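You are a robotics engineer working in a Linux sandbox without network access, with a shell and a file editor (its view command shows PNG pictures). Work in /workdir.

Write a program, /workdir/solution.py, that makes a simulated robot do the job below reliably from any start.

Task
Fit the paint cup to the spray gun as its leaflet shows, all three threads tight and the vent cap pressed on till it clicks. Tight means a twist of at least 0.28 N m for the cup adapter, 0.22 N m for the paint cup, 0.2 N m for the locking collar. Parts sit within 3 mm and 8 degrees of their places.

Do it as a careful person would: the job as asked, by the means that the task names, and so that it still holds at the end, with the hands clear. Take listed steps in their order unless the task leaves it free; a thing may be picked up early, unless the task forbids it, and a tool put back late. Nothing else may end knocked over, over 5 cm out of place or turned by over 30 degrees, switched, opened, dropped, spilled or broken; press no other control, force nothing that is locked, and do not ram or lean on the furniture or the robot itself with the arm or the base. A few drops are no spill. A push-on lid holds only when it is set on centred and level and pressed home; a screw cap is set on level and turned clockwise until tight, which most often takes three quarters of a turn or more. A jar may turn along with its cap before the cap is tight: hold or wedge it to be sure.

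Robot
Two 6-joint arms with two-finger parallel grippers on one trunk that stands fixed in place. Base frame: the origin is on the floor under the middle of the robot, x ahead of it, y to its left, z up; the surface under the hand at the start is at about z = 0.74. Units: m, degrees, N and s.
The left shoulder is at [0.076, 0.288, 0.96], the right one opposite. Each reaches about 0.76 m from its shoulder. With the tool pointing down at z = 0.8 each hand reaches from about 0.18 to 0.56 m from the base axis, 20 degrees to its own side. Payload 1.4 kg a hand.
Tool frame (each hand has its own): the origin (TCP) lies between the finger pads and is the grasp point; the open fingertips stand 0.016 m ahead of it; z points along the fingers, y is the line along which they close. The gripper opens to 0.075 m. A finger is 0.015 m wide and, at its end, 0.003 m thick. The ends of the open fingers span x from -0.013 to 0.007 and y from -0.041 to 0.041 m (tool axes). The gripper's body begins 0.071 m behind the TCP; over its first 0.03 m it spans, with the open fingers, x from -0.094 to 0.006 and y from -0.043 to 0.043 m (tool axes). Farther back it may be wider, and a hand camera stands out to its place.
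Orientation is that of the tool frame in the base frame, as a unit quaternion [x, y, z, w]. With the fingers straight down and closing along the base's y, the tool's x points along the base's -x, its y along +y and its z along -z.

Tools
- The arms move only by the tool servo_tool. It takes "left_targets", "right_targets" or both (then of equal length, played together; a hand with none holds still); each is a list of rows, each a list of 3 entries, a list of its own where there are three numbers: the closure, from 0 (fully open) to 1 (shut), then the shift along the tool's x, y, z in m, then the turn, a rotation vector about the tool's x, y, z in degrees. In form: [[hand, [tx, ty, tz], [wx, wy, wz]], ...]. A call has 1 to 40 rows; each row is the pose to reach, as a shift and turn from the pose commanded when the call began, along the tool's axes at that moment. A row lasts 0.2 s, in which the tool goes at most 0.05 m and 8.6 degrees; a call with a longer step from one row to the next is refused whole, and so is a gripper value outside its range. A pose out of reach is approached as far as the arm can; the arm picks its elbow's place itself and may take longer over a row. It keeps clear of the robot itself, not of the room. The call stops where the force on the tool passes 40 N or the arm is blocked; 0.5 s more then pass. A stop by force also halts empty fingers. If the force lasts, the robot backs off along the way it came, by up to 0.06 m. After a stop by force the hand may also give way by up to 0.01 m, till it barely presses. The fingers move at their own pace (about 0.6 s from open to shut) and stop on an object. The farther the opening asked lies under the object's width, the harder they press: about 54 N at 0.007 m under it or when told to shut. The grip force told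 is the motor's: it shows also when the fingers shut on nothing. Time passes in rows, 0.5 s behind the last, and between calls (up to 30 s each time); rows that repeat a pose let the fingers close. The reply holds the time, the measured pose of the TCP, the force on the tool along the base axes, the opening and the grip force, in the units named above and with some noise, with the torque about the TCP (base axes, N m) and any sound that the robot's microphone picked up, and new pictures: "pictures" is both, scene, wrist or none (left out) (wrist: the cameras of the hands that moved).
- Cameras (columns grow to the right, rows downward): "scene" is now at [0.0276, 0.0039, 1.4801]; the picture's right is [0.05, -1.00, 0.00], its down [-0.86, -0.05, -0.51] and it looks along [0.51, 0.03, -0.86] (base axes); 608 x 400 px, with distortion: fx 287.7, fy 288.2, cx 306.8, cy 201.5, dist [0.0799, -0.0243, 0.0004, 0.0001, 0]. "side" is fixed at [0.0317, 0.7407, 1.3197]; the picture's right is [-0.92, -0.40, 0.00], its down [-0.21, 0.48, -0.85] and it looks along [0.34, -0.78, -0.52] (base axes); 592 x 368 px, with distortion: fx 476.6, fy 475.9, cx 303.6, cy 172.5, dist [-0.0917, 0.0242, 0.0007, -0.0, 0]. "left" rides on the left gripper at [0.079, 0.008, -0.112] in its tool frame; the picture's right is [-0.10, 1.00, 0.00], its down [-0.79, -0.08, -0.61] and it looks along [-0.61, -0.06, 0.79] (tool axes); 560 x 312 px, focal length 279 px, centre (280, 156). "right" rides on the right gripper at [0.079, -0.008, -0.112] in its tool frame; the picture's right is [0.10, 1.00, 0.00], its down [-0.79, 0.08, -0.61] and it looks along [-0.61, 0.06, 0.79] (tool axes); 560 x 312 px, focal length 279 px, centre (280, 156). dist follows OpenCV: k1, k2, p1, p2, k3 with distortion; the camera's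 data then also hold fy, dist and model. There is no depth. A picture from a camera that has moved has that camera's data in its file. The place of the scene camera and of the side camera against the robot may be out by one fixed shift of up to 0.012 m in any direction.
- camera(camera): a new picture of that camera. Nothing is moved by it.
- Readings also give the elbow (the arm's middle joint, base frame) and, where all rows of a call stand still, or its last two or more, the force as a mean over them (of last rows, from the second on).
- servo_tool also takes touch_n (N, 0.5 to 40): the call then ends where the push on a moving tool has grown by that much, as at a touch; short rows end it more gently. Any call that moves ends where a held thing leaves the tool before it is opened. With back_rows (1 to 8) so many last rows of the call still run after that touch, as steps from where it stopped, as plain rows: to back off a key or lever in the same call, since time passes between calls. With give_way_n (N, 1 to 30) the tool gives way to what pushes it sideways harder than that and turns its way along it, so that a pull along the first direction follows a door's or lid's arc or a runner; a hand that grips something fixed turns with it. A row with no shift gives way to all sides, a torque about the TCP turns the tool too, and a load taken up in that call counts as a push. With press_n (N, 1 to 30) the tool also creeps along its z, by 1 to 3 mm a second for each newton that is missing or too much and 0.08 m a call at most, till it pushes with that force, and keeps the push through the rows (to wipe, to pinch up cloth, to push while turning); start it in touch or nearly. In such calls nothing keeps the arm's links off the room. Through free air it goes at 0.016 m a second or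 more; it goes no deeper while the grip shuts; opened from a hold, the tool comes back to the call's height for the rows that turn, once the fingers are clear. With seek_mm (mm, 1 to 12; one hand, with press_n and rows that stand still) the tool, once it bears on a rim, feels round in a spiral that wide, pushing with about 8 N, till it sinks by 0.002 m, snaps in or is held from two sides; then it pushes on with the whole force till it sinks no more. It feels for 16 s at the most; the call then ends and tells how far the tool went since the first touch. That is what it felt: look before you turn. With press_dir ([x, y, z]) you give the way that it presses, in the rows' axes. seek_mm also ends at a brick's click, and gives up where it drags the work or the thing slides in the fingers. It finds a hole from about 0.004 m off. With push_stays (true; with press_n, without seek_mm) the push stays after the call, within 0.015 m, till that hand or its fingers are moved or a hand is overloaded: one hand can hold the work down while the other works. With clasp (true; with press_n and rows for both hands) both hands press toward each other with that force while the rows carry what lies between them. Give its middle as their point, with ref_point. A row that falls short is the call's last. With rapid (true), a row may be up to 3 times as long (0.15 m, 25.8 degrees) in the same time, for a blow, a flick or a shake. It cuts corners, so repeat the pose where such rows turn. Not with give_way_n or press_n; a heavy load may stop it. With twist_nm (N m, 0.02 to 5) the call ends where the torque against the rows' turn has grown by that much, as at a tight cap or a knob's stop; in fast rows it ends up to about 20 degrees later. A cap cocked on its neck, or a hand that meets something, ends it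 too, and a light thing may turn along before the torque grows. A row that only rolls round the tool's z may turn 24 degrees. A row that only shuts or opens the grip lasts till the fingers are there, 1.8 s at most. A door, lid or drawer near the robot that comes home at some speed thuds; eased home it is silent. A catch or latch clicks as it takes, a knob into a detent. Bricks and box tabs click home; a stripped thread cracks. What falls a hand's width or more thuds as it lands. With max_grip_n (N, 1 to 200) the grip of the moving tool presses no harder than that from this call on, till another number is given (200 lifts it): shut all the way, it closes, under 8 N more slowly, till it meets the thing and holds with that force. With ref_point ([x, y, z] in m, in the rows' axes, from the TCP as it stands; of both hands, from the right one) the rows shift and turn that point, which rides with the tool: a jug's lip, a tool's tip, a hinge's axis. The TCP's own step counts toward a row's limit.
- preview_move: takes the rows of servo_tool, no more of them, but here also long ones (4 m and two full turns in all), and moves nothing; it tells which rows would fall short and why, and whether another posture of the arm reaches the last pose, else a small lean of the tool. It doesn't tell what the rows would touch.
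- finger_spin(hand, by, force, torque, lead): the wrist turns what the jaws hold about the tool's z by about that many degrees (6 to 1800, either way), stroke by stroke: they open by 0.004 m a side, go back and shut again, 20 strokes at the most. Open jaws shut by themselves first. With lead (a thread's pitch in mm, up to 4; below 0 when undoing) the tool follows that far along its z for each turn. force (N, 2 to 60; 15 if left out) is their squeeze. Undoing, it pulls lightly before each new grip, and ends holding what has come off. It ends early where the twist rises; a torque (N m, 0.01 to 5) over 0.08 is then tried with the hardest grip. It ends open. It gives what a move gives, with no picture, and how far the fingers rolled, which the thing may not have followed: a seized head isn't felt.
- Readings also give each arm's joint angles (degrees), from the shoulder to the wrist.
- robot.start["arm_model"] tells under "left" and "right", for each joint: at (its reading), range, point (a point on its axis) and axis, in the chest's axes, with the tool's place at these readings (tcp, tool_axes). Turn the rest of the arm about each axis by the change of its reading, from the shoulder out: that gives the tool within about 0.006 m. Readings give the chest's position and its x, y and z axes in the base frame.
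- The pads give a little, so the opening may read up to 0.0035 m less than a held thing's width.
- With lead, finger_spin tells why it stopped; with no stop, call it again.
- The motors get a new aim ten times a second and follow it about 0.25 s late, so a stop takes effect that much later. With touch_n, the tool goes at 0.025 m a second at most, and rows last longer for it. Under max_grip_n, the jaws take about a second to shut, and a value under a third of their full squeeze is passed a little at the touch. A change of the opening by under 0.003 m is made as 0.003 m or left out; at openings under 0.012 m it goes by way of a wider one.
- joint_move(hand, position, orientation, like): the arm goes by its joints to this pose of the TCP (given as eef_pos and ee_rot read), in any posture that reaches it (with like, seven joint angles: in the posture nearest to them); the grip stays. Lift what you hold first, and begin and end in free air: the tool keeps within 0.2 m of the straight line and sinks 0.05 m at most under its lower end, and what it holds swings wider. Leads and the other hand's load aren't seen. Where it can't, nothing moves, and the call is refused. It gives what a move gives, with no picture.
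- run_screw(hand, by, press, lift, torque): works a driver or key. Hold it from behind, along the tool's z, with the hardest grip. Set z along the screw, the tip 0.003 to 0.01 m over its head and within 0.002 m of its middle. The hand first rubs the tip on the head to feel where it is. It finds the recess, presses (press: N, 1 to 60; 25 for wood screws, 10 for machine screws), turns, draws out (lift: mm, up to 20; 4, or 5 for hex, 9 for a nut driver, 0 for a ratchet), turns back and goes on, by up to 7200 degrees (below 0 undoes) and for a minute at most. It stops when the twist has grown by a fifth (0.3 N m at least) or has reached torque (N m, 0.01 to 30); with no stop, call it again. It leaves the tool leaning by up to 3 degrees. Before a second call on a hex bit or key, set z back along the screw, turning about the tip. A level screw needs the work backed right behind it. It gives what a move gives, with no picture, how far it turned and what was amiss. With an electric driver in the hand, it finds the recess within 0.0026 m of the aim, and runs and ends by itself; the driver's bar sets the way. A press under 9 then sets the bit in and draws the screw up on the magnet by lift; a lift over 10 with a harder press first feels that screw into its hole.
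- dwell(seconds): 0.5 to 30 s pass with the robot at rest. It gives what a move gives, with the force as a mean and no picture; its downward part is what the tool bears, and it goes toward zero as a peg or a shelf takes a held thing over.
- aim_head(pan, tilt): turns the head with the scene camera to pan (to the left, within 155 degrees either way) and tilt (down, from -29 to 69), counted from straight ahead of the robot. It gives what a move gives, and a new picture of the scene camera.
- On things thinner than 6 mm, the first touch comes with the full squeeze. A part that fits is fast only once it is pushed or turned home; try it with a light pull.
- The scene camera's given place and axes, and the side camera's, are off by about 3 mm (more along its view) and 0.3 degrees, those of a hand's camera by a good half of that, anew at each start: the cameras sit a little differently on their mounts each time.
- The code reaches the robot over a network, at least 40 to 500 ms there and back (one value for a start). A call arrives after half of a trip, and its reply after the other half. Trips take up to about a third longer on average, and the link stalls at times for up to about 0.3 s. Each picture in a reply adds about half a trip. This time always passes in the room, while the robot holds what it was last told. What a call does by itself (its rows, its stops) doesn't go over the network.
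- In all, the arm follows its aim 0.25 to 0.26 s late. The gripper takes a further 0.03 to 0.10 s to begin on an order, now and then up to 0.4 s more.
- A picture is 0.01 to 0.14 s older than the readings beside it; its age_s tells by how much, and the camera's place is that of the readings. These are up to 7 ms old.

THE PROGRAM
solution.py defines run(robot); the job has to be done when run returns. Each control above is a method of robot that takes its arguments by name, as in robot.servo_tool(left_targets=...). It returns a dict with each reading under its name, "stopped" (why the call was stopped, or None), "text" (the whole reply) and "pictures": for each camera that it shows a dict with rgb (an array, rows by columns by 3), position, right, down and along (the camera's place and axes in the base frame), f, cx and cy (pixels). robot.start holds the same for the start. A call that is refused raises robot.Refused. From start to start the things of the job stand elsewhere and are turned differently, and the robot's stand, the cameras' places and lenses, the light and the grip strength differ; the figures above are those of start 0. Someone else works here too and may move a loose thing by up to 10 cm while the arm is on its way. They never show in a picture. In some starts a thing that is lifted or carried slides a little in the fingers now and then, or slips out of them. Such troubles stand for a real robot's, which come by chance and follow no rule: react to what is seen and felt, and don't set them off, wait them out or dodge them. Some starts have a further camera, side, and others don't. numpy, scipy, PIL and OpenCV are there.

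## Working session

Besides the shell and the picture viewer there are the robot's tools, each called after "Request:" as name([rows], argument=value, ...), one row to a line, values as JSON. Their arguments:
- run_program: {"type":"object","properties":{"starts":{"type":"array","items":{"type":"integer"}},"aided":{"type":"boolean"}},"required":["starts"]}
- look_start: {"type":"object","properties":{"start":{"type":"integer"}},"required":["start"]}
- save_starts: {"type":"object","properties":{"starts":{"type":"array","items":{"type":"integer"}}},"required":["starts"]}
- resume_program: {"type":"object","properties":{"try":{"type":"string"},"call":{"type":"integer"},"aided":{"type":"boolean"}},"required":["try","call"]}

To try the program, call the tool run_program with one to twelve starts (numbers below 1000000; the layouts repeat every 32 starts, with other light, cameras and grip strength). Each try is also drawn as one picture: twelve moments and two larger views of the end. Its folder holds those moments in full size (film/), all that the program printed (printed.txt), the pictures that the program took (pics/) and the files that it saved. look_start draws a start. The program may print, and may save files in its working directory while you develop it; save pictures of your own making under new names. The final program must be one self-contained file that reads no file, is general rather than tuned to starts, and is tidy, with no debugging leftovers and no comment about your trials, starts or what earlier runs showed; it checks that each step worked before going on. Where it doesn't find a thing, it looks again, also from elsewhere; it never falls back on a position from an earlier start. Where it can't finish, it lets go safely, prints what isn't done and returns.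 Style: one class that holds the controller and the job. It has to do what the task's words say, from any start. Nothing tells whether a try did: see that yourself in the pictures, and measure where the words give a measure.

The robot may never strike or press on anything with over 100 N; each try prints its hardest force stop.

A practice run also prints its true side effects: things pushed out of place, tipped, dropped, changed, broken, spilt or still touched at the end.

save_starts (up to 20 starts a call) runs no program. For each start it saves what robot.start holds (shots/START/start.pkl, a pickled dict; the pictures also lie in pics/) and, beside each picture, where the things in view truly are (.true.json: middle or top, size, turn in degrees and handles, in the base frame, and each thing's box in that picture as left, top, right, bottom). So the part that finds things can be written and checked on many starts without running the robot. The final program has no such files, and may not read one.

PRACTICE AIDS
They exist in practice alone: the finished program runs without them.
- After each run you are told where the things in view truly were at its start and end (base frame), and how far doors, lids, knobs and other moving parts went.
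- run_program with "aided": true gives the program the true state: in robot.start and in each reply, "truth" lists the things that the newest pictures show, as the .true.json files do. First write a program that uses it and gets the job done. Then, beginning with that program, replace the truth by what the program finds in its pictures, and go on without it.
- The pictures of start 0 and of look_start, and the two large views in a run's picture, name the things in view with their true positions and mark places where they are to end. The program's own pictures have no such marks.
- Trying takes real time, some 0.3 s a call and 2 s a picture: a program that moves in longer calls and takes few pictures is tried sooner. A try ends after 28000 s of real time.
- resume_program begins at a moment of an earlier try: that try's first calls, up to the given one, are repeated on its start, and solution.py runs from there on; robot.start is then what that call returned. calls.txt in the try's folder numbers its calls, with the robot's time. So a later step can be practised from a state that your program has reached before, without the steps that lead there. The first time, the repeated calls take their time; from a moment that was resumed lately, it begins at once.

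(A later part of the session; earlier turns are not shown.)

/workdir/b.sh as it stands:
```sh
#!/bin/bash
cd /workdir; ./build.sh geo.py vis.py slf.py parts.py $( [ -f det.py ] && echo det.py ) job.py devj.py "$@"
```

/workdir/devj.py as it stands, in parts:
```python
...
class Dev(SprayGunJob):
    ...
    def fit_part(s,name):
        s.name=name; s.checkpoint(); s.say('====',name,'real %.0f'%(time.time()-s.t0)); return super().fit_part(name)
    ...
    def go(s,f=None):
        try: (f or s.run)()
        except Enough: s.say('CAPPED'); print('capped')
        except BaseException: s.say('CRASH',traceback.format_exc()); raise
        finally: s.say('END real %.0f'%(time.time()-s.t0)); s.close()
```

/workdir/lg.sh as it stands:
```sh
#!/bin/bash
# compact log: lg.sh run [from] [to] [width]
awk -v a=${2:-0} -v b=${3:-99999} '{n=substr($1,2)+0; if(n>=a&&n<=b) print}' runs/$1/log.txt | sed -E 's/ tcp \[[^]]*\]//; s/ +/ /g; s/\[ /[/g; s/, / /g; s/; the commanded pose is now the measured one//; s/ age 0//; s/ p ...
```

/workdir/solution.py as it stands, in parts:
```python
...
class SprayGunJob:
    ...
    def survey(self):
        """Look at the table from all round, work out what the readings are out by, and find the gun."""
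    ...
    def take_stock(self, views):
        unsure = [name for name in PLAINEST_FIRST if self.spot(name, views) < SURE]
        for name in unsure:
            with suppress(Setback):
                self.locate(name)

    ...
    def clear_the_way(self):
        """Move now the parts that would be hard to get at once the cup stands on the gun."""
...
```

View /tmp/m0.png

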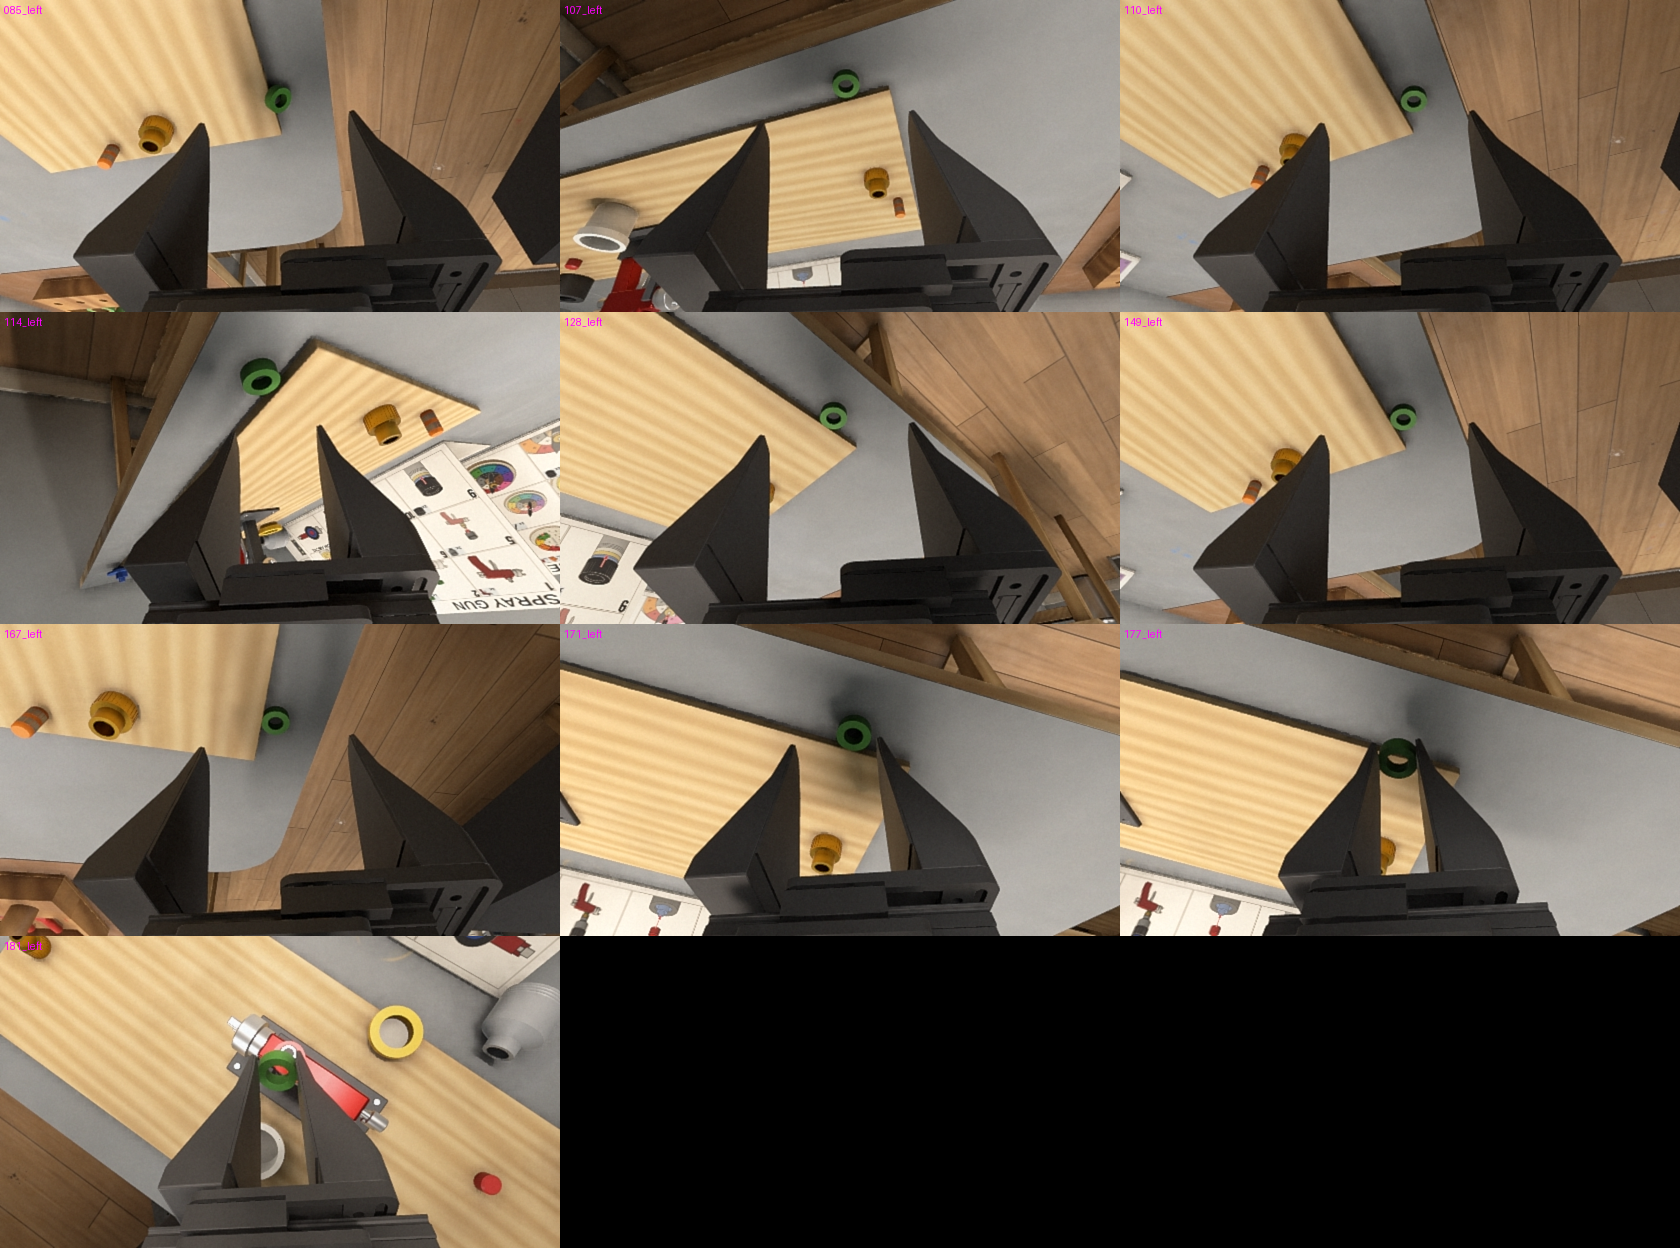

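View /tmp/m1.png

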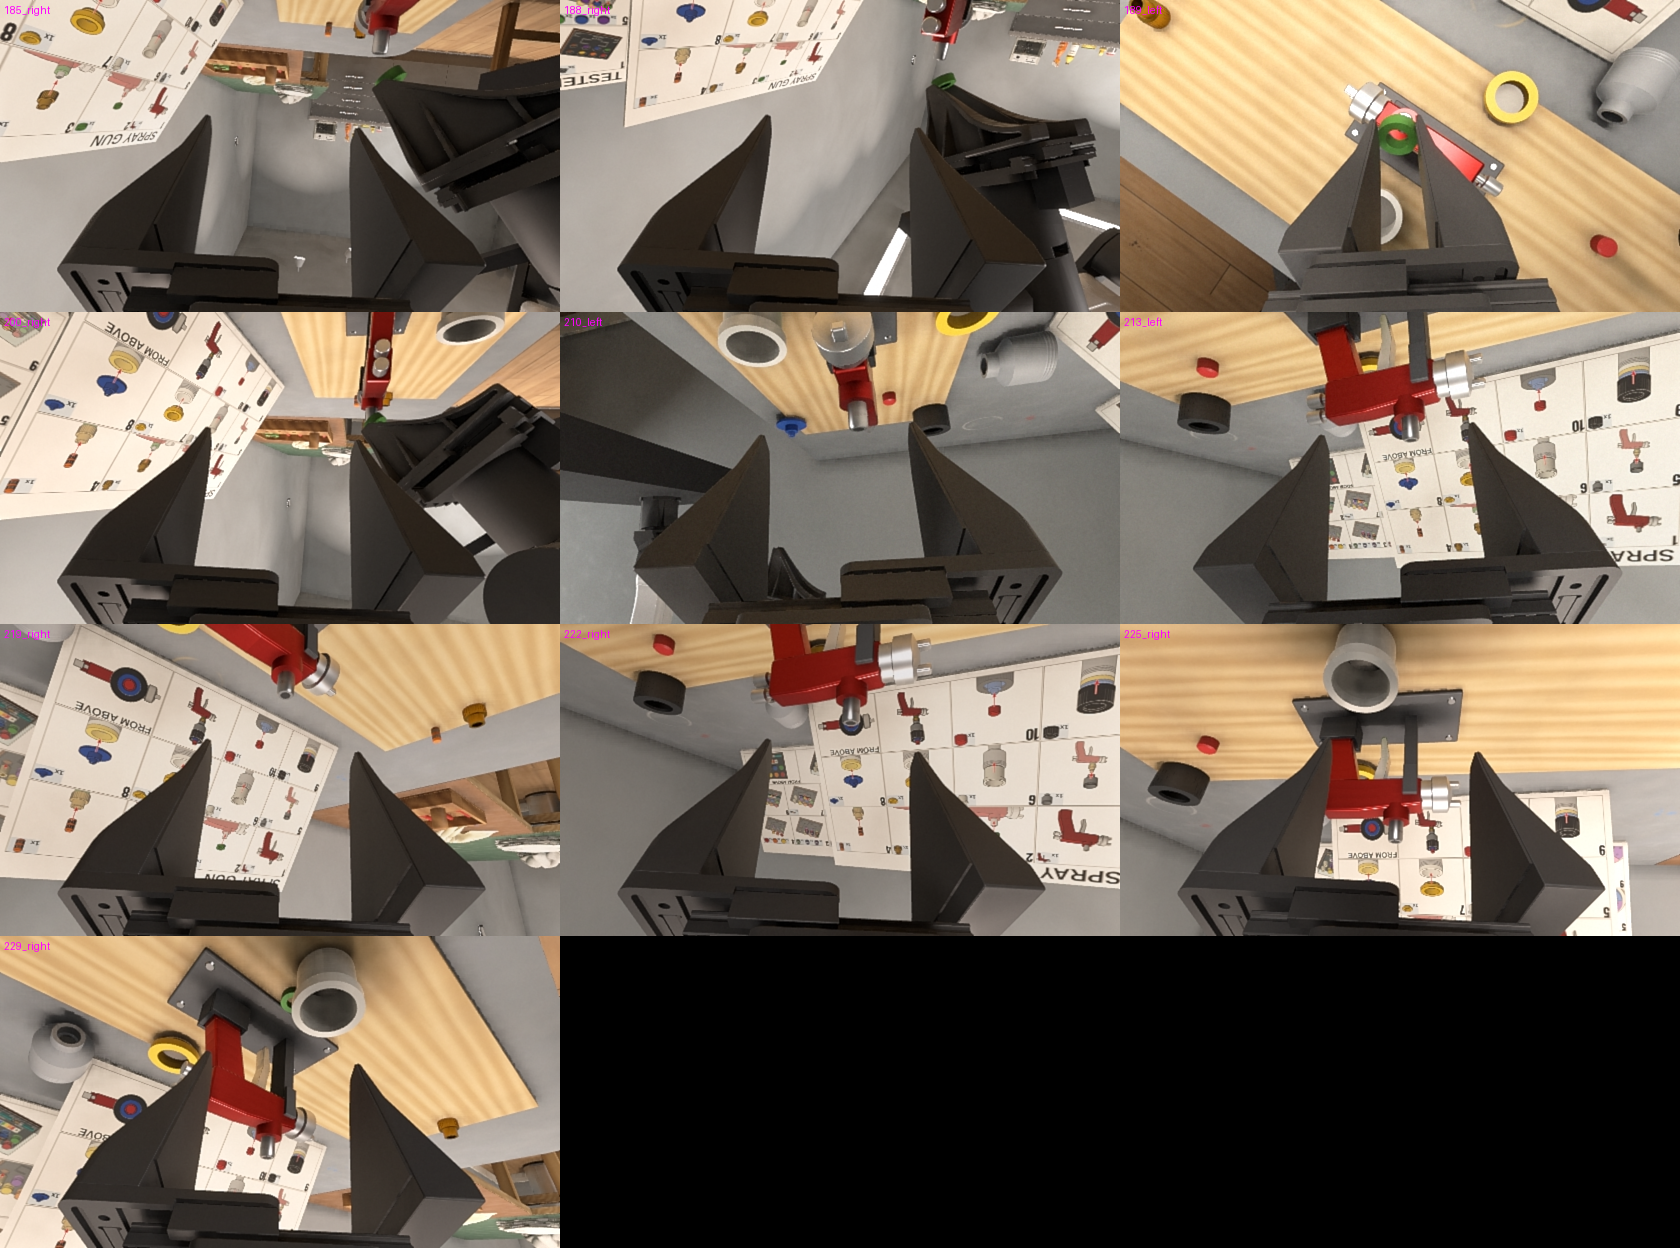

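```bash
cd /workdir
cat > ring1.py <<'E'
from devj import *
def run(robot):
    s=Dev(robot)
    def f():
        s.take_stock(s.survey()); s.clear_the_way()
        try: s.fit_part('sealing ring'); print('fitted')
        except Setback as e: print('failed',e)
    s.go(f)
E
./b.sh ring1.py && tail -12 solution.py; cat det.py
```

```text
    def go(s,f=None):
        try: (f or s.run)()
        except Enough: s.say('CAPPED'); print('capped')
        except BaseException: s.say('CRASH',traceback.format_exc()); raise
        finally: s.say('END real %.0f'%(time.time()-s.t0)); s.close()
def run(robot):
    s=Dev(robot)
    def f():
        s.take_stock(s.survey()); s.clear_the_way()
        try: s.fit_part('sealing ring'); print('fitted')
        except Setback as e: print('failed',e)
    s.go(f)
from parts import *
from slf import *

# ---------------------------------------------------------------- finding things on the table
TABLE_HEIGHT, BOARD_THICKNESS, INLET_OVER_BOARD = 0.74, 0.009, 0.114
BOARD_LOW, BOARD_HIGH = np.array([-0.15, -0.349]), np.array([0.11, 0.351])
GUN_BOXES = [((-12, -82, 73), (12, 25, 107)), ((-16, 10, 62), (16, 52, 104)), ((-12, -70, 0), (12, 24, 75)),
             ((-17, -75, 0), (17, -38, 30)), ((-42, -95, 0), (42, 60, 6))]
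FENCES = [((-999, 550, -999), (999, 999, 999)), ((-999, -999, -999), (999, -550, 999))]
SURE, LIKELY, POSSIBLE = 0.55, 0.36, 0.2
GRID_X, GRID_Y = np.arange(0.1, 0.85, 0.004), np.arange(-0.6, 0.66, 0.004)


def table_grid(height):
    return np.column_stack(combinations(GRID_X, GRID_Y, [height]))


def votes(views, points, layer, sights=None):
    """The mean, over the views that show them, of a picture layer's values at points."""
    total, weight = np.zeros(len(points)), np.full(len(points), 0.7)
    for view, seen in zip(views, sights or [in_sight(view, points) for view in views]):
        corner = np.array(view.rgb.shape[1::-1]) - 1
        column, row = np.clip(np.round(project(view, points[seen])), 0, corner).astype(int).T
        nearness = 0.3 / np.maximum(np.linalg.norm(points[seen] - view.eye, axis=1), 0.2)
        total[seen] += nearness * layer(view)[row, column]
        weight[seen] += nearness
    return total / weight


def peaks(points, scores, radius, count):
    """The best separate spots of a map over the table's grid."""
    scores = cv2.GaussianBlur(scores.reshape(len(GRID_X), -1), (0, 0), 0.5 * radius / 0.004).ravel()
    found, least = [], 0.2 * scores.max()
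    while len(found) < count and scores.max() > least:
        found.append(points[scores.argmax()])
        scores[np.linalg.norm(points - found[-1], axis=1) < radius + 0.007] = 0
    return found


def best_views(thing, views, count):
    """The views that show most of a body, and from nearest."""
    around = middle(thing) + 0.7 * thing.shape.reach * np.r_[np.eye(3), -np.eye(3)[:2]]
    worth = np.array([in_sight(view, around).mean() ** 2 / np.linalg.norm(view.eye - around[0]) for view in views])
    return [views[i] for i in np.argsort(-worth)[:count] if worth[i] > 0.4]


def find_inlet(views):
    """The gun's inlet, near the middle of its red body, and how well the pictures bear it out."""
    points, found = table_grid(TABLE_HEIGHT + 0.1), []
    centre = peaks(points, votes(views, points, lambda view: colour_map(view, RED)), 0.04, 1)[0]
    for x, y in zip(*combinations([-0.02, 0, 0.02], [-0.03, -0.01, 0.01, 0.03])):
        things = [body(shape, centre + [x, y, 0.023]) for shape in (BOSS, SPIGOT)]
        near = best_views(things[1], views, 6)
        found.append((search(things, near, 0.016) if len(near) > 1 else 0.0, things, near))
    _, things, near = max(found, key=lambda one: one[0])
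    seen = group(things, 0.003, 0.3)
    fit([seen], near)
    return things[0], seen.support


def find_heading(views, inlet):
    """How the board is turned about the inlet: wood shows inside its rim and not outside."""
    share, headings = np.linspace(0, 1, 30)[:, None], np.radians(np.arange(-180, 180, 0.4))
    corners, contrast = np.array([[0, 0], [0, 1], [1, 1], [1, 0]]), 0
    rim = np.vstack([a + share * (b - a) for a, b in zip(corners, np.roll(corners, 1, axis=0))])
    for margin in (0.002, -0.002, 0.006, -0.006):
        flat = BOARD_LOW + margin + rim * (BOARD_HIGH - BOARD_LOW - 2 * margin)
        points = inlet.origin + np.c_[flat, np.full(len(flat), -INLET_OVER_BOARD)] @ about(2, -headings)
        wood = votes(views, points.reshape(-1, 3), lambda view: colour_map(view, WOOD))
        contrast = contrast + np.sign(margin) * wood.reshape(len(headings), -1).mean(1)
    return headings[contrast.argmax()]


def find_leaflet(points, foot):
    """A slab for the leaflet that leans behind the board, from the keypoints on it."""
    x, y, z = (points - foot).T
    points = points[(x > 0.12) & (x < 0.36) & (np.abs(y) < 0.4) & (z > 0.01) & (z < 0.3)] - foot
    terms, plane = np.c_[np.ones(len(points)), points[:, 1:]], np.array([0.14, 0.0, 0.5])
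    ends = np.array([-0.4, 0.4])
    if len(points) > 25:
        plane[0] += np.median(points[:, 0] - terms @ plane)
        for scale in np.geomspace(0.02, 0.003, 8):
            weight = 1 / (1 + ((points[:, 0] - terms @ plane) / scale) ** 2)
            plane = np.linalg.lstsq(terms * weight[:, None], points[:, 0] * weight, rcond=None)[0]
        ends = np.percentile(points[weight > 0.3, 1], [98, 2]) + [-0.42, 0.42]
    normal, sideways = unit(np.r_[1, -plane[1:]]), unit(np.array([plane[1], 1, 0]))
    return box((0, ends[0], -0.02), (0.05, ends[1], 0.3), foot + [plane[0], 0, 0],
               np.c_[normal, sideways, np.cross(normal, sideways)])


def rim_points(thing):
    """Points round a body's outer corners."""
    corners = thing.shape.corners[(thing.shape.normals[:, 0] > -0.5) & (thing.shape.corners[:, 0] > 0)]
    index, angle = combinations(np.arange(len(corners)), np.linspace(0, 2 * np.pi, 12, endpoint=False))
    local = np.c_[corners[index, :1] * np.c_[np.cos(angle), np.sin(angle)], corners[index, 1]]
    return thing.origin + local @ np.array([*across(thing.axis), thing.axis])


def height_over_ground(thing, board):
    """How far a body is over the board or, beside that, over the table."""
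    local = (rim_points(thing) - board.centre) @ board.axes
    beside = (np.abs(local[:, :2]) > board.half[:2] - 0.001).any(1)
    return (local[:, 2] - board.half[2] + BOARD_THICKNESS * beside).min()


def posed(shape, place, axis, board=None):
    """A body with its middle at a place; with a board, let down onto that or onto the table."""
    thing = body(shape, place - shape.middle * axis, axis)
    if board:
        thing.origin[2] -= height_over_ground(thing, board)
    return thing


def afloat(thing, board, tolerance):
    return 10 * max(0, abs(height_over_ground(thing, board)) - tolerance) if board else 0


def cone(axis, degrees, count):
    u, v = across(axis)
    return [rot(np.radians(degrees) * (np.cos(a) * u + np.sin(a) * v)) @ axis
            for a in np.linspace(0, 2 * np.pi, count, endpoint=False)]


def tilted(shape, *tilts):
    """Axes all round at these tilts, the closer together the bigger the part."""
    return [axis for tilt in tilts if tilt <= 90 or not shape.two_way
            for axis in cone(UP, tilt, 1 + int((8 + shape.reach / 0.0025) * np.sin(np.radians(tilt))))]


def try_axes(shape, place, axes, views, span, board, others):
    """Bodies near a place with each of these axes, the one that suits the views best first."""
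    found = [posed(shape, place, axis, board) for axis in axes]
    for thing in found:
        thing.score = search([thing], views, span, others) - afloat(thing, board, 0.006)
    return sorted(found, key=lambda thing: -thing.score)


def rating(thing, views, others):
    found = [response(thing, view, others, 1) for view in views]
    return sum(one[0].max() for one in found) / (sum(0.85 * one[1] + 0.15 * one[2] for one in found) + 10)


def settle_on(thing, views, board, others):
    """Refine a roughly placed body, and rate how well it suits the views."""
    for degrees in (0, 16, 9, 5):
        axes = cone(thing.axis, degrees, 6 if degrees else 1)
        near = try_axes(thing.shape, middle(thing), axes, views, 0.006, board, others)[0]
        thing = near if not degrees or near.score > thing.score else thing
    fit([group([thing], 0.003, 8)], views, (3, 2, 2, 1.5), others)
    overlap = max((-distance(other, rim_points(thing)).min() for other in others), default=0)
    thing.score = (rating(thing, views, others) - afloat(thing, board, 0.004) - 100 * max(0, overlap - 0.002)
                   + 0.015 * (thing.axis[2] - 1))
    return thing


def tinted(view, colour):
    """Per pixel, how much of a colour shows there on something that is not a plain surface."""
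    if "busy" not in view.maps:
        grey, patch = np.log(cv2.GaussianBlur(view.image.mean(2), (0, 0), 1.0) + 15), np.ones((11, 11))
        view.maps["busy"] = np.clip((cv2.dilate(grey, patch) - cv2.erode(grey, patch) - 0.06) / 0.15, 0, 1)
    return np.log1p(20 * cv2.dilate(cv2.blur(colour_map(view, colour) * view.maps["busy"], (3, 3)), np.ones((3, 3))))


def likely_spots(shape, views, blocks, others):
    """Free places on the table, those with most of a part's colour first."""
    board = blocks[0]
    points = table_grid(board.centre[2] + board.half[2] + 0.004)
    beside = (np.abs((points - board.centre) @ board.axes) - board.half)[:, :2].max(1)
    room = np.minimum.reduce([box_distance(block, points) for block in blocks[1:] if block.half[2] > 0.004] + [
        np.linalg.norm((points - middle(other))[:, :2], axis=1) - 0.8 * other.shape.radius for other in others])
    free = (beside < 0.14) & (room > 0.6 * min(shape.radius, shape.middle))
    points[:, 2] += 0.8 * shape.middle - 0.004 - BOARD_THICKNESS * np.clip(0.5 + beside / 0.03, 0, 1)
    scores = np.zeros(len(points))
    scores[free] = votes(views, points[free], lambda view: tinted(view, shape.colour))
    return peaks(points, scores * (1 - 2 * np.maximum(beside, 0)), shape.radius, 70)


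def find_part(shape, spots, views, board, others):
    """The best pose for a part near one of the spots: standing, leaning, lying or upside down; or None."""
    found, fallen, span = [], tilted(shape, 62, 90, 180), 0.007 + 0.5 * shape.reach
    for axes, some in ((tilted(shape, 0, 18, 34, 120, 150) + fallen, spots[:1]), ([UP], spots[1:]),
                       (cone(UP, 24, 5), spots[1:40]), (fallen, spots[1:8]), (fallen, spots[8:30])):
        tried = []
        for spot in some:
            near = best_views(posed(shape, spot, UP), views, 3)
            ranked = try_axes(shape, spot, axes if len(near) > 1 else [], near, span, board, others)
            for low, high in ((0.7, 2), (-0.7, 0.7), (-2, -0.7)):
                tried += [thing for thing in ranked if low < thing.axis[2] <= high][:2]
        for thing in sorted(tried, key=lambda thing: -thing.score)[:5]:
            near = best_views(thing, views, 5)
            found += [settle_on(thing, near, board, others)] if len(near) > 1 else []
        if any(thing.score > SURE for thing in found):
            break
    best = max(found, key=lambda thing: thing.score, default=None)
    if best is None or shape.two_way:
        return best
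    near = best_views(best, views, 5) or views
    flipped = settle_on(posed(shape, middle(best), -best.axis, board), near, board, others)
    return flipped if flipped.score > best.score else best
```

Request:
run_program(starts=[412,444,476,508], aided=true)

```text
start 412: the program ran to its end; ended at 292 s after 177 calls; force stops 1, the hardest at 40 N; side effects: none; picture: runs/030_start412/film.png
truly, at the start (base frame, m): sealing ring middle [0.341, 0.311, 0.75], turned 169.0 degrees; plug filter middle [0.513, 0.332, 0.761], turned 28.0 degrees; cup liner middle [0.419, -0.014, 0.771], turned -91.0 degrees; paint strainer middle [0.591, -0.061, 0.757], turned 153.0 degrees; cup lid middle [0.349, -0.268, 0.763], turned -144.0 degrees; cup adapter middle [0.455, 0.317, 0.762], turned 67.0 degrees; paint cup middle [0.66, -0.154, 0.766], turned 89.0 degrees; locking collar middle [0.585, -0.308, 0.767], turned 6.0 degrees; vent cap middle [0.519, -0.223, 0.756], turned -119.0 degrees; gun parts board middle [0.477, 0.003, 0.791], turned -90.0 degrees; spray gun middle [0.497, -0.014, 0.817], turned -90.0 degrees; spray gun leaflet middle [0.776, 0.08, 0.873], turned -87.0 degrees
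truly, at the end (base frame, m): sealing ring middle [0.498, 0.003, 0.867], turned 174.0 degrees; plug filter middle [0.513, 0.332, 0.761], turned 28.0 degrees; cup liner middle [0.419, -0.014, 0.771], turned -91.0 degrees; paint strainer middle [0.591, -0.061, 0.757], turned 153.0 degrees; cup lid middle [0.349, -0.268, 0.763], turned -144.0 degrees; cup adapter middle [0.455, 0.317, 0.762], turned 67.0 degrees; paint cup middle [0.66, -0.154, 0.766], turned 89.0 degrees; locking collar middle [0.585, -0.308, 0.767], turned 6.0 degrees; vent cap middle [0.519, -0.223, 0.756], turned -119.0 degrees; spray gun middle [0.497, -0.015, 0.817], turned -90.0 degrees; gun parts board middle [0.477, 0.003, 0.791], turned -90.0 degrees; spray gun leaflet middle [0.776, 0.08, 0.873], turned -87.0 degrees
Setback: the fingers missed the sealing ring.
Setback: the sealing ring slipped out of the fingers.
fitted

start 444: the program ran to its end; ended at 306 s after 163 calls; force stops 0; side effects: none; picture: runs/030_start444/film.png
truly, at the start (base frame, m): sealing ring middle [0.341, 0.311, 0.75], turned 169.0 degrees; plug filter middle [0.513, 0.332, 0.761], turned 28.0 degrees; cup liner middle [0.419, -0.014, 0.771], turned -91.0 degrees; paint strainer middle [0.591, -0.061, 0.757], turned 153.0 degrees; cup lid middle [0.349, -0.268, 0.763], turned -144.0 degrees; cup adapter middle [0.455, 0.317, 0.762], turned 67.0 degrees; paint cup middle [0.66, -0.154, 0.766], turned 89.0 degrees; locking collar middle [0.585, -0.308, 0.767], turned 6.0 degrees; vent cap middle [0.519, -0.223, 0.756], turned -119.0 degrees; gun parts board middle [0.477, 0.003, 0.791], turned -90.0 degrees; spray gun middle [0.497, -0.014, 0.817], turned -90.0 degrees; spray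 gun leaflet middle [0.776, 0.08, 0.873], turned -87.0 degrees
truly, at the end (base frame, m): sealing ring middle [0.497, 0.004, 0.867], turned 89.0 degrees; plug filter middle [0.513, 0.332, 0.761], turned 28.0 degrees; cup liner middle [0.419, -0.014, 0.771], turned -91.0 degrees; paint strainer middle [0.591, -0.061, 0.757], turned 153.0 degrees; cup lid middle [0.349, -0.268, 0.763], turned -144.0 degrees; cup adapter middle [0.455, 0.317, 0.762], turned 67.0 degrees; paint cup middle [0.66, -0.154, 0.766], turned 89.0 degrees; locking collar middle [0.585, -0.308, 0.767], turned 6.0 degrees; vent cap middle [0.519, -0.223, 0.756], turned -119.0 degrees; spray gun middle [0.497, -0.014, 0.817], turned -90.0 degrees; gun parts board middle [0.477, 0.003, 0.791], turned -90.0 degrees; spray gun leaflet middle [0.776, 0.08, 0.873], turned -87.0 degrees
fitted

start 476: the program ran to its end; ended at 380 s after 198 calls; force stops 0; side effects: none; picture: runs/030_start476/film.png
truly, at the start (base frame, m): sealing ring middle [0.341, 0.311, 0.75], turned 169.0 degrees; plug filter middle [0.513, 0.332, 0.761], turned 28.0 degrees; cup liner middle [0.419, -0.014, 0.771], turned -91.0 degrees; paint strainer middle [0.591, -0.061, 0.757], turned 153.0 degrees; cup lid middle [0.349, -0.268, 0.763], turned -144.0 degrees; cup adapter middle [0.455, 0.317, 0.762], turned 67.0 degrees; paint cup middle [0.66, -0.154, 0.766], turned 89.0 degrees; locking collar middle [0.585, -0.308, 0.767], turned 6.0 degrees; vent cap middle [0.519, -0.223, 0.756], turned -119.0 degrees; gun parts board middle [0.477, 0.003, 0.791], turned -90.0 degrees; spray gun middle [0.497, -0.014, 0.817], turned -90.0 degrees; spray gun leaflet middle [0.776, 0.08, 0.873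], turned -87.0 degrees
truly, at the end (base frame, m): sealing ring middle [0.498, 0.003, 0.867], turned 19.0 degrees; plug filter middle [0.513, 0.332, 0.761], turned 28.0 degrees; cup liner middle [0.419, -0.014, 0.771], turned -91.0 degrees; paint strainer middle [0.591, -0.061, 0.757], turned 153.0 degrees; cup lid middle [0.349, -0.268, 0.763], turned -144.0 degrees; cup adapter middle [0.455, 0.317, 0.762], turned 67.0 degrees; paint cup middle [0.66, -0.154, 0.766], turned 89.0 degrees; locking collar middle [0.585, -0.308, 0.767], turned 6.0 degrees; vent cap middle [0.519, -0.223, 0.756], turned -119.0 degrees; spray gun middle [0.497, -0.015, 0.817], turned -90.0 degrees; gun parts board middle [0.477, 0.003, 0.791], turned -90.0 degrees; spray gun leaflet middle [0.776, 0.08, 0.873], turned -87.0 degrees
Setback: the right hand did not get to its place.
Setback: the sealing ring slipped out of the fingers.
fitted

start 508: the program ran to its end; ended at 246 s after 136 calls; force stops 0; side effects: none; picture: runs/030_start508/film.png
truly, at the start (base frame, m): sealing ring middle [0.341, 0.311, 0.75], turned 169.0 degrees; plug filter middle [0.513, 0.332, 0.761], turned 28.0 degrees; cup liner middle [0.419, -0.014, 0.771], turned -91.0 degrees; paint strainer middle [0.591, -0.061, 0.757], turned 153.0 degrees; cup lid middle [0.349, -0.268, 0.763], turned -144.0 degrees; cup adapter middle [0.455, 0.317, 0.762], turned 67.0 degrees; paint cup middle [0.66, -0.154, 0.766], turned 89.0 degrees; locking collar middle [0.585, -0.308, 0.767], turned 6.0 degrees; vent cap middle [0.519, -0.223, 0.756], turned -119.0 degrees; gun parts board middle [0.477, 0.003, 0.791], turned -90.0 degrees; spray gun middle [0.497, -0.014, 0.817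], turned -90.0 degrees; spray gun leaflet middle [0.776, 0.08, 0.873], turned -87.0 degrees
truly, at the end (base frame, m): sealing ring middle [0.497, 0.003, 0.867], turned 134.0 degrees; plug filter middle [0.513, 0.332, 0.761], turned 28.0 degrees; cup liner middle [0.419, -0.014, 0.771], turned -91.0 degrees; paint strainer middle [0.591, -0.061, 0.757], turned 153.0 degrees; cup lid middle [0.349, -0.268, 0.763], turned -144.0 degrees; cup adapter middle [0.455, 0.317, 0.762], turned 67.0 degrees; paint cup middle [0.66, -0.154, 0.766], turned 89.0 degrees; locking collar middle [0.585, -0.308, 0.767], turned 6.0 degrees; vent cap middle [0.519, -0.223, 0.756], turned -119.0 degrees; spray gun middle [0.497, -0.015, 0.817], turned -90.0 degrees; gun parts board middle [0.477, 0.003, 0.791], turned -90.0 degrees; spray gun leaflet middle [0.776, 0.08, 0.873], turned -87.0 degrees
Setback: the fingers missed the sealing ring.
fitted
```

```bash
cd /workdir && cp old/final_028.py solution.py; for s in 412 476 508 444; do echo "== $s"; ./lg.sh 030_start$s 0 999 230 | grep -v "spot \(collar\|lid\|strainer\|cap\|adapter\|filter\|liner\|cup\)\|close \(collar\|lid\|strainer\|cap\|adapter\|filter\|liner\|cup\)\| dab \|hover\|sink\|later"; done
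```

```text
== 412
[56 70] inlet [492.3 0.8 861.5] sup 0.45 1291 {'left': array([0.1 -0.3 -0.7 2.1 3.6 -1.3]) 'right': array([-0.5 -0.1 0.2 -4.5 -1.8 0.3])}
[56 70] spot ring 0.82 [-157.8 306.4 -113.1] tilt 37 vs truth [-1.8 -1.6 -0.1] tilt 37
[62 107] ==== sealing ring real 316
[70 130] close ring 0.86 [-155.1 305.1 -114.2] tilt 39 vs truth [0.9 -2.9 -1.2] tilt 37
[70 130] plan ring right r 11 pitch 50 level 11.9 contact 5.0 play 9 cost 4.8/7.6 z [9.4 68.1 -72.6] 
[75 143] sight 0.51 sup 0.72 moved [1.5 1.3 0.3] own [-47.2 137.1 -103.5]
[78 147] shut lag [-1.6 0.5 1.8] F [-1.9 -4.5 1.1] T [0.05 -0.02 0.01] w 0.0 9.3
[79 148] SETBACK the fingers missed the sealing ring
[89 164] close ring 0.76 [-163.1 314.3 -120. ] tilt 10 vs truth [0.9 -2.7 -1. ] tilt 0
[89 164] plan ring left r 11 pitch 20 level 9.2 contact 5.0 play 20 cost 0.2/2.6 z [36.8 29.3 -88.3] 
[92 170] sight 0.55 sup 0.71 moved [0.3 0.5 -0.3] own [96.3 89.4 -116. ]
[97 177] shut lag [2. -0.3 4. ] F [-1.7 -0.9 6.0] T [0.04 0.04 0.0] w 0.0197 24.5
[98 178] > stopped in row 2 (left hand): the held thing left the tool
[98 178] SETBACK the sealing ring slipped out of the fingers
[105 187] close ring 0.60 [-158.8 301. -120.7] tilt 18 vs truth [1.2 -2. -1.7] tilt 0
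[105 187] plan ring left r 11 pitch 20 level 9.2 contact 5.0 play 20 cost 0.5/2.9 z [50.3 -26.9 -82.1] 
[108 193] sight 0.41 sup 0.46 moved [0.2 0.2 -2.2] own [95.9 -96.8 -108.6]
[113 200] > stopped in row 1 (left hand): the force on the tool passed its limit at 40 N (the readings are from after the stop)
[113 200] shut lag [0. 0. 0.] F [1.5 -0.5 0.6] T [0.0 0.02 -0.02] w 0.0221 0.1
[116 203] grip own 0.39 8 5.1 vs truth [0.7 -1.1 -2.3] tilt 13
[119 209] grip own 0.50 0 1.0 vs truth [4.4 -1. -3.9] tilt 3
[127 219] line ring own 0.81 0 0.0 at [-5. 1. 30.8] lean 3.1 gun [0.2 -0. ] vs truth [0.3 -0.2 0.8] tilt 3
[149 256] line ring own 0.87 0 1.0 at [-4.6 0.9 17. ] lean 0.1 gun [0.3 0.1] vs truth [-0.5 -0.1 -0. ] tilt 1
[166 277] line ring own 0.84 0 1.0 at [0.3 0. 0. ] lean 0.6 gun [0.5 0.3] vs truth [-0.7 -1. 0. ] tilt 0
[177 292] inspect ring 0.75 at [0.2 -0.2 0.1] lean 0.2 gun [0. -0.2] vs truth [-0.8 -1.2 0.1] tilt 0
[177 292] END real 557
== 476
[56 69] inlet [491.9 1.7 862.6] sup 0.44 978 {'left': array([0.  -0.1 -0.2 1.4 3.6 -1.5]) 'right': array([-0.7 0.  0.2 -4.7 -1.9 0.3])}
[56 69] spot ring 0.83 [-157.8 304.7 -113.2] tilt 37 vs truth [-1.8 -3.3 -0.2] tilt 37
[77 167] ==== sealing ring real 445
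[85 201] close ring 0.80 [-156.2 303.5 -114.1] tilt 38 vs truth [-0.2 -4.5 -1.1] tilt 37
[85 201] plan ring right r 11 pitch 55 level 11.9 contact 5.0 play 9 cost 6.2/9.0 z [-6.8 64.3 -76.3] 
[90 214] sight 0.45 sup 0.66 moved [4.6 4.7 -0.3] own [-67.8 124. -102. ]
[91 215] SETBACK the right hand did not get to its place
[100 230] close ring 0.80 [-156. 303.4 -114.4] tilt 37 vs truth [0. -4.6 -1.4] tilt 37
[100 230] plan ring left r 11 pitch 20 level 9.2 contact 5.0 play 9 cost 7.1/9.5 z [46.7 32.1 -82.4] 
[103 236] sight 0.64 sup 0.65 moved [-0.4 -0. 0.6] own [42.1 121.2 -122.1]
[106 240] shut lag [-0.4 -1.4 0.5] F [-0.2 -0.1 2.1] T [0.0 0.05 0.0] w 0.0199 25.4
[109 243] grip own 0.42 0 1.6 vs truth [0.5 -4.7 1.4] tilt 34
[112 250] grip own 0.41 0 1.0 vs truth [3.5 -0. -2.3] tilt 5
[120 260] line ring own 0.81 0 0.7 at [-4.2 0.9 28. ] lean 2.2 gun [0.3 0.1] vs truth [-0.2 -0.1 -0. ] tilt 5
[121 261] > heard: thud | stopped in row 4 (left hand): the held thing left the tool
[121 261] SETBACK the sealing ring slipped out of the fingers
[130 275] inspect ring 0.15 at [-0.7 15.3 11.4] lean 35.1 gun [0. -0.1] vs truth [58.5 -13. 124.7] tilt 0
[136 284] close ring 0.15 [0.4 3.6 -92.6] tilt 88 vs truth [59.4 -22.4 17.4] tilt 0
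[145 299] spot ring 0.82 [-62. 26.7 -108.6] tilt 1 vs truth [-3. 0.7 1.4] tilt 0
[151 309] close ring 0.83 [-61.9 24.5 -108.4] tilt 1 vs truth [-2.9 -1.5 1.6] tilt 0
[151 309] plan ring left r 11 pitch 50 level 11.9 contact 5.0 play 9 cost 11.0/13.8 z [38.6 -67.6 -62.7] 
[154 318] sight 0.69 sup 0.73 moved [2.3 0.8 -1.8] own [81.7 -147.5 -77.1]
[157 322] shut lag [0.9 1. 1. ] F [-0.1 0.7 0.2] T [0.0 -0.05 0.01] w 0.0202 24.5
[160 325] grip own 0.50 0 3.5 vs truth [-1.1 0.9 2.4] tilt 0
[163 329] grip own 0.56 0 0.0 vs truth [0.3 1.6 1.1] tilt 0
[171 342] line ring own 1.00 0 0.0 at [-0.6 -1.6 25.8] lean 1.2 gun [0.3 0. ] vs truth [0.7 0.3 -0.2] tilt 1
[187 366] line ring own 0.84 0 0.0 at [0.3 -0.3 0.1] lean 0.7 gun [0.2 0. ] vs truth [-0.8 -1.3 0.1] tilt 1
[198 380] inspect ring 0.74 at [0.5 -0.2 -0.1] lean 0.3 gun [-0. -0.2] vs truth [-0.5 -1.2 -0.1] tilt 0
[198 380] END real 703
== 508
[56 75] inlet [494. 2. 859.2] sup 0.45 1157 {'left': array([0.2 -0.4 -0.5 1.9 3.6 -1.3]) 'right': array([-0.4 -0.2 0.5 -4.8 -1.9 0.5])}
[56 75] spot ring 0.82 [-159.4 306.5 -112. ] tilt 36 vs truth [-3.4 -1.5 1. ] tilt 37
[62 113] ==== sealing ring real 329
[70 139] close ring 0.89 [-157.7 305. -113. ] tilt 36 vs truth [-1.7 -3. -0. ] tilt 37
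[70 139] plan ring right r 11 pitch 50 level 11.9 contact 5.0 play 9 cost 6.6/9.4 z [5.9 68. -73.1] 
[75 153] sight 0.54 sup 0.74 moved [0.5 0.8 0.1] own [-50. 135.5 -94.6]
[78 157] shut lag [2. 0.1 2.9] F [0.1 -0.5 0.6] T [0.01 0.0 0.03] w 0.0 4.4
[79 158] SETBACK the fingers missed the sealing ring
[89 176] close ring 0.91 [-168.8 319.4 -119. ] tilt 2 vs truth [-1.8 -3.6 0. ] tilt 0
[89 176] plan ring left r 11 pitch 20 level 9.2 contact 5.0 play 20 cost 0.4/2.8 z [35.7 8.7 -93. ] 
[92 182] sight 0.66 sup 0.82 moved [-0.6 1. 1. ] own [118.6 18.5 -121.8]
[95 187] shut lag [1.7 -0.6 1.2] F [0.4 -0.7 1.5] T [-0.02 0.06 0.0] w 0.0205 24.5
[98 190] grip own 0.48 0 0.0 vs truth [-3. -2.7 1.3] tilt 1
[101 197] grip own 0.51 0 0.7 vs truth [1.3 -0.2 -0.1] tilt 0
[109 208] line ring own 0.83 0 0.7 at [-3.2 -0.3 24.1] lean 1.1 gun [0.2 0.3] vs truth [-0. -1.2 0. ] tilt 1
[125 229] line ring own 0.89 0 0.0 at [-0. -0.7 0.5] lean 1.3 gun [-0. 0.] vs truth [0.1 -1.8 -0.5] tilt 1
[136 246] inspect ring 0.74 at [-0.2 -0.4 0.1] lean 0.7 gun [-0.1 -0.3] vs truth [-0.2 -1.4 0.1] tilt 0
[136 246] END real 494
== 444
[56 73] inlet [493.6 1.5 859.8] sup 0.45 1046 {'left': array([0.1 -0.1 -0.3 1.4 3.6 -1.4]) 'right': array([-0.5 -0.2 0.2 -4.5 -1.8 0.5])}
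[56 73] spot ring 0.83 [-158.3 306.6 -113.2] tilt 36 vs truth [-2.3 -1.4 -0.2] tilt 37
[62 112] ==== sealing ring real 333
[70 146] close ring 0.91 [-156.9 305.4 -114.3] tilt 36 vs truth [-0.9 -2.6 -1.3] tilt 37
[70 146] plan ring right r 11 pitch 50 level 11.9 contact 5.0 play 9 cost 5.6/8.4 z [6. 67.8 -73.2] 
[75 159] sight 0.51 sup 0.73 moved [2.9 2.4 0.6] own [-47.8 135.6 -98. ]
[78 162] shut lag [1.8 -0.5 3.8] F [0.4 -0.4 0.5] T [-0.04 -0.01 0.01] w 0.0212 21.8
[81 166] grip own 0.36 0 1.7 vs truth [3.9 -0.2 0.1] tilt 31
[84 171] grip own 0.29 0 1.2 vs truth [2.6 -0.1 -1.5] tilt 7
[92 184] line ring own 0.68 0 1.2 at [-4.3 -0.5 27.7] lean 2.8 gun [0.4 0.3] vs truth [0.1 0.5 -0.3] tilt 7
[113 224] line ring own 0.71 0 0.0 at [-1.2 -3.1 16.6] lean 3.0 gun [0.4 -0.1] vs truth [-0.9 -0.3 -0.5] tilt 4
[134 263] line ring own 0.87 0 0.0 at [-0.8 -0.5 16.2] lean 0.9 gun [0.3 0.1] vs truth [-0.6 -0.5 0.2] tilt 1
[152 291] line ring own 0.88 0 0.0 at [0.1 0.3 0.9] lean 1.8 gun [0.3 0.1] vs truth [-1. -0.7 -0.1] tilt 2
[163 306] inspect ring 0.75 at [0.3 0. 0.1] lean 0.2 gun [0.2 0.2] vs truth [0.4 -0.9 0.1] tilt 0
[163 306] END real 587
```

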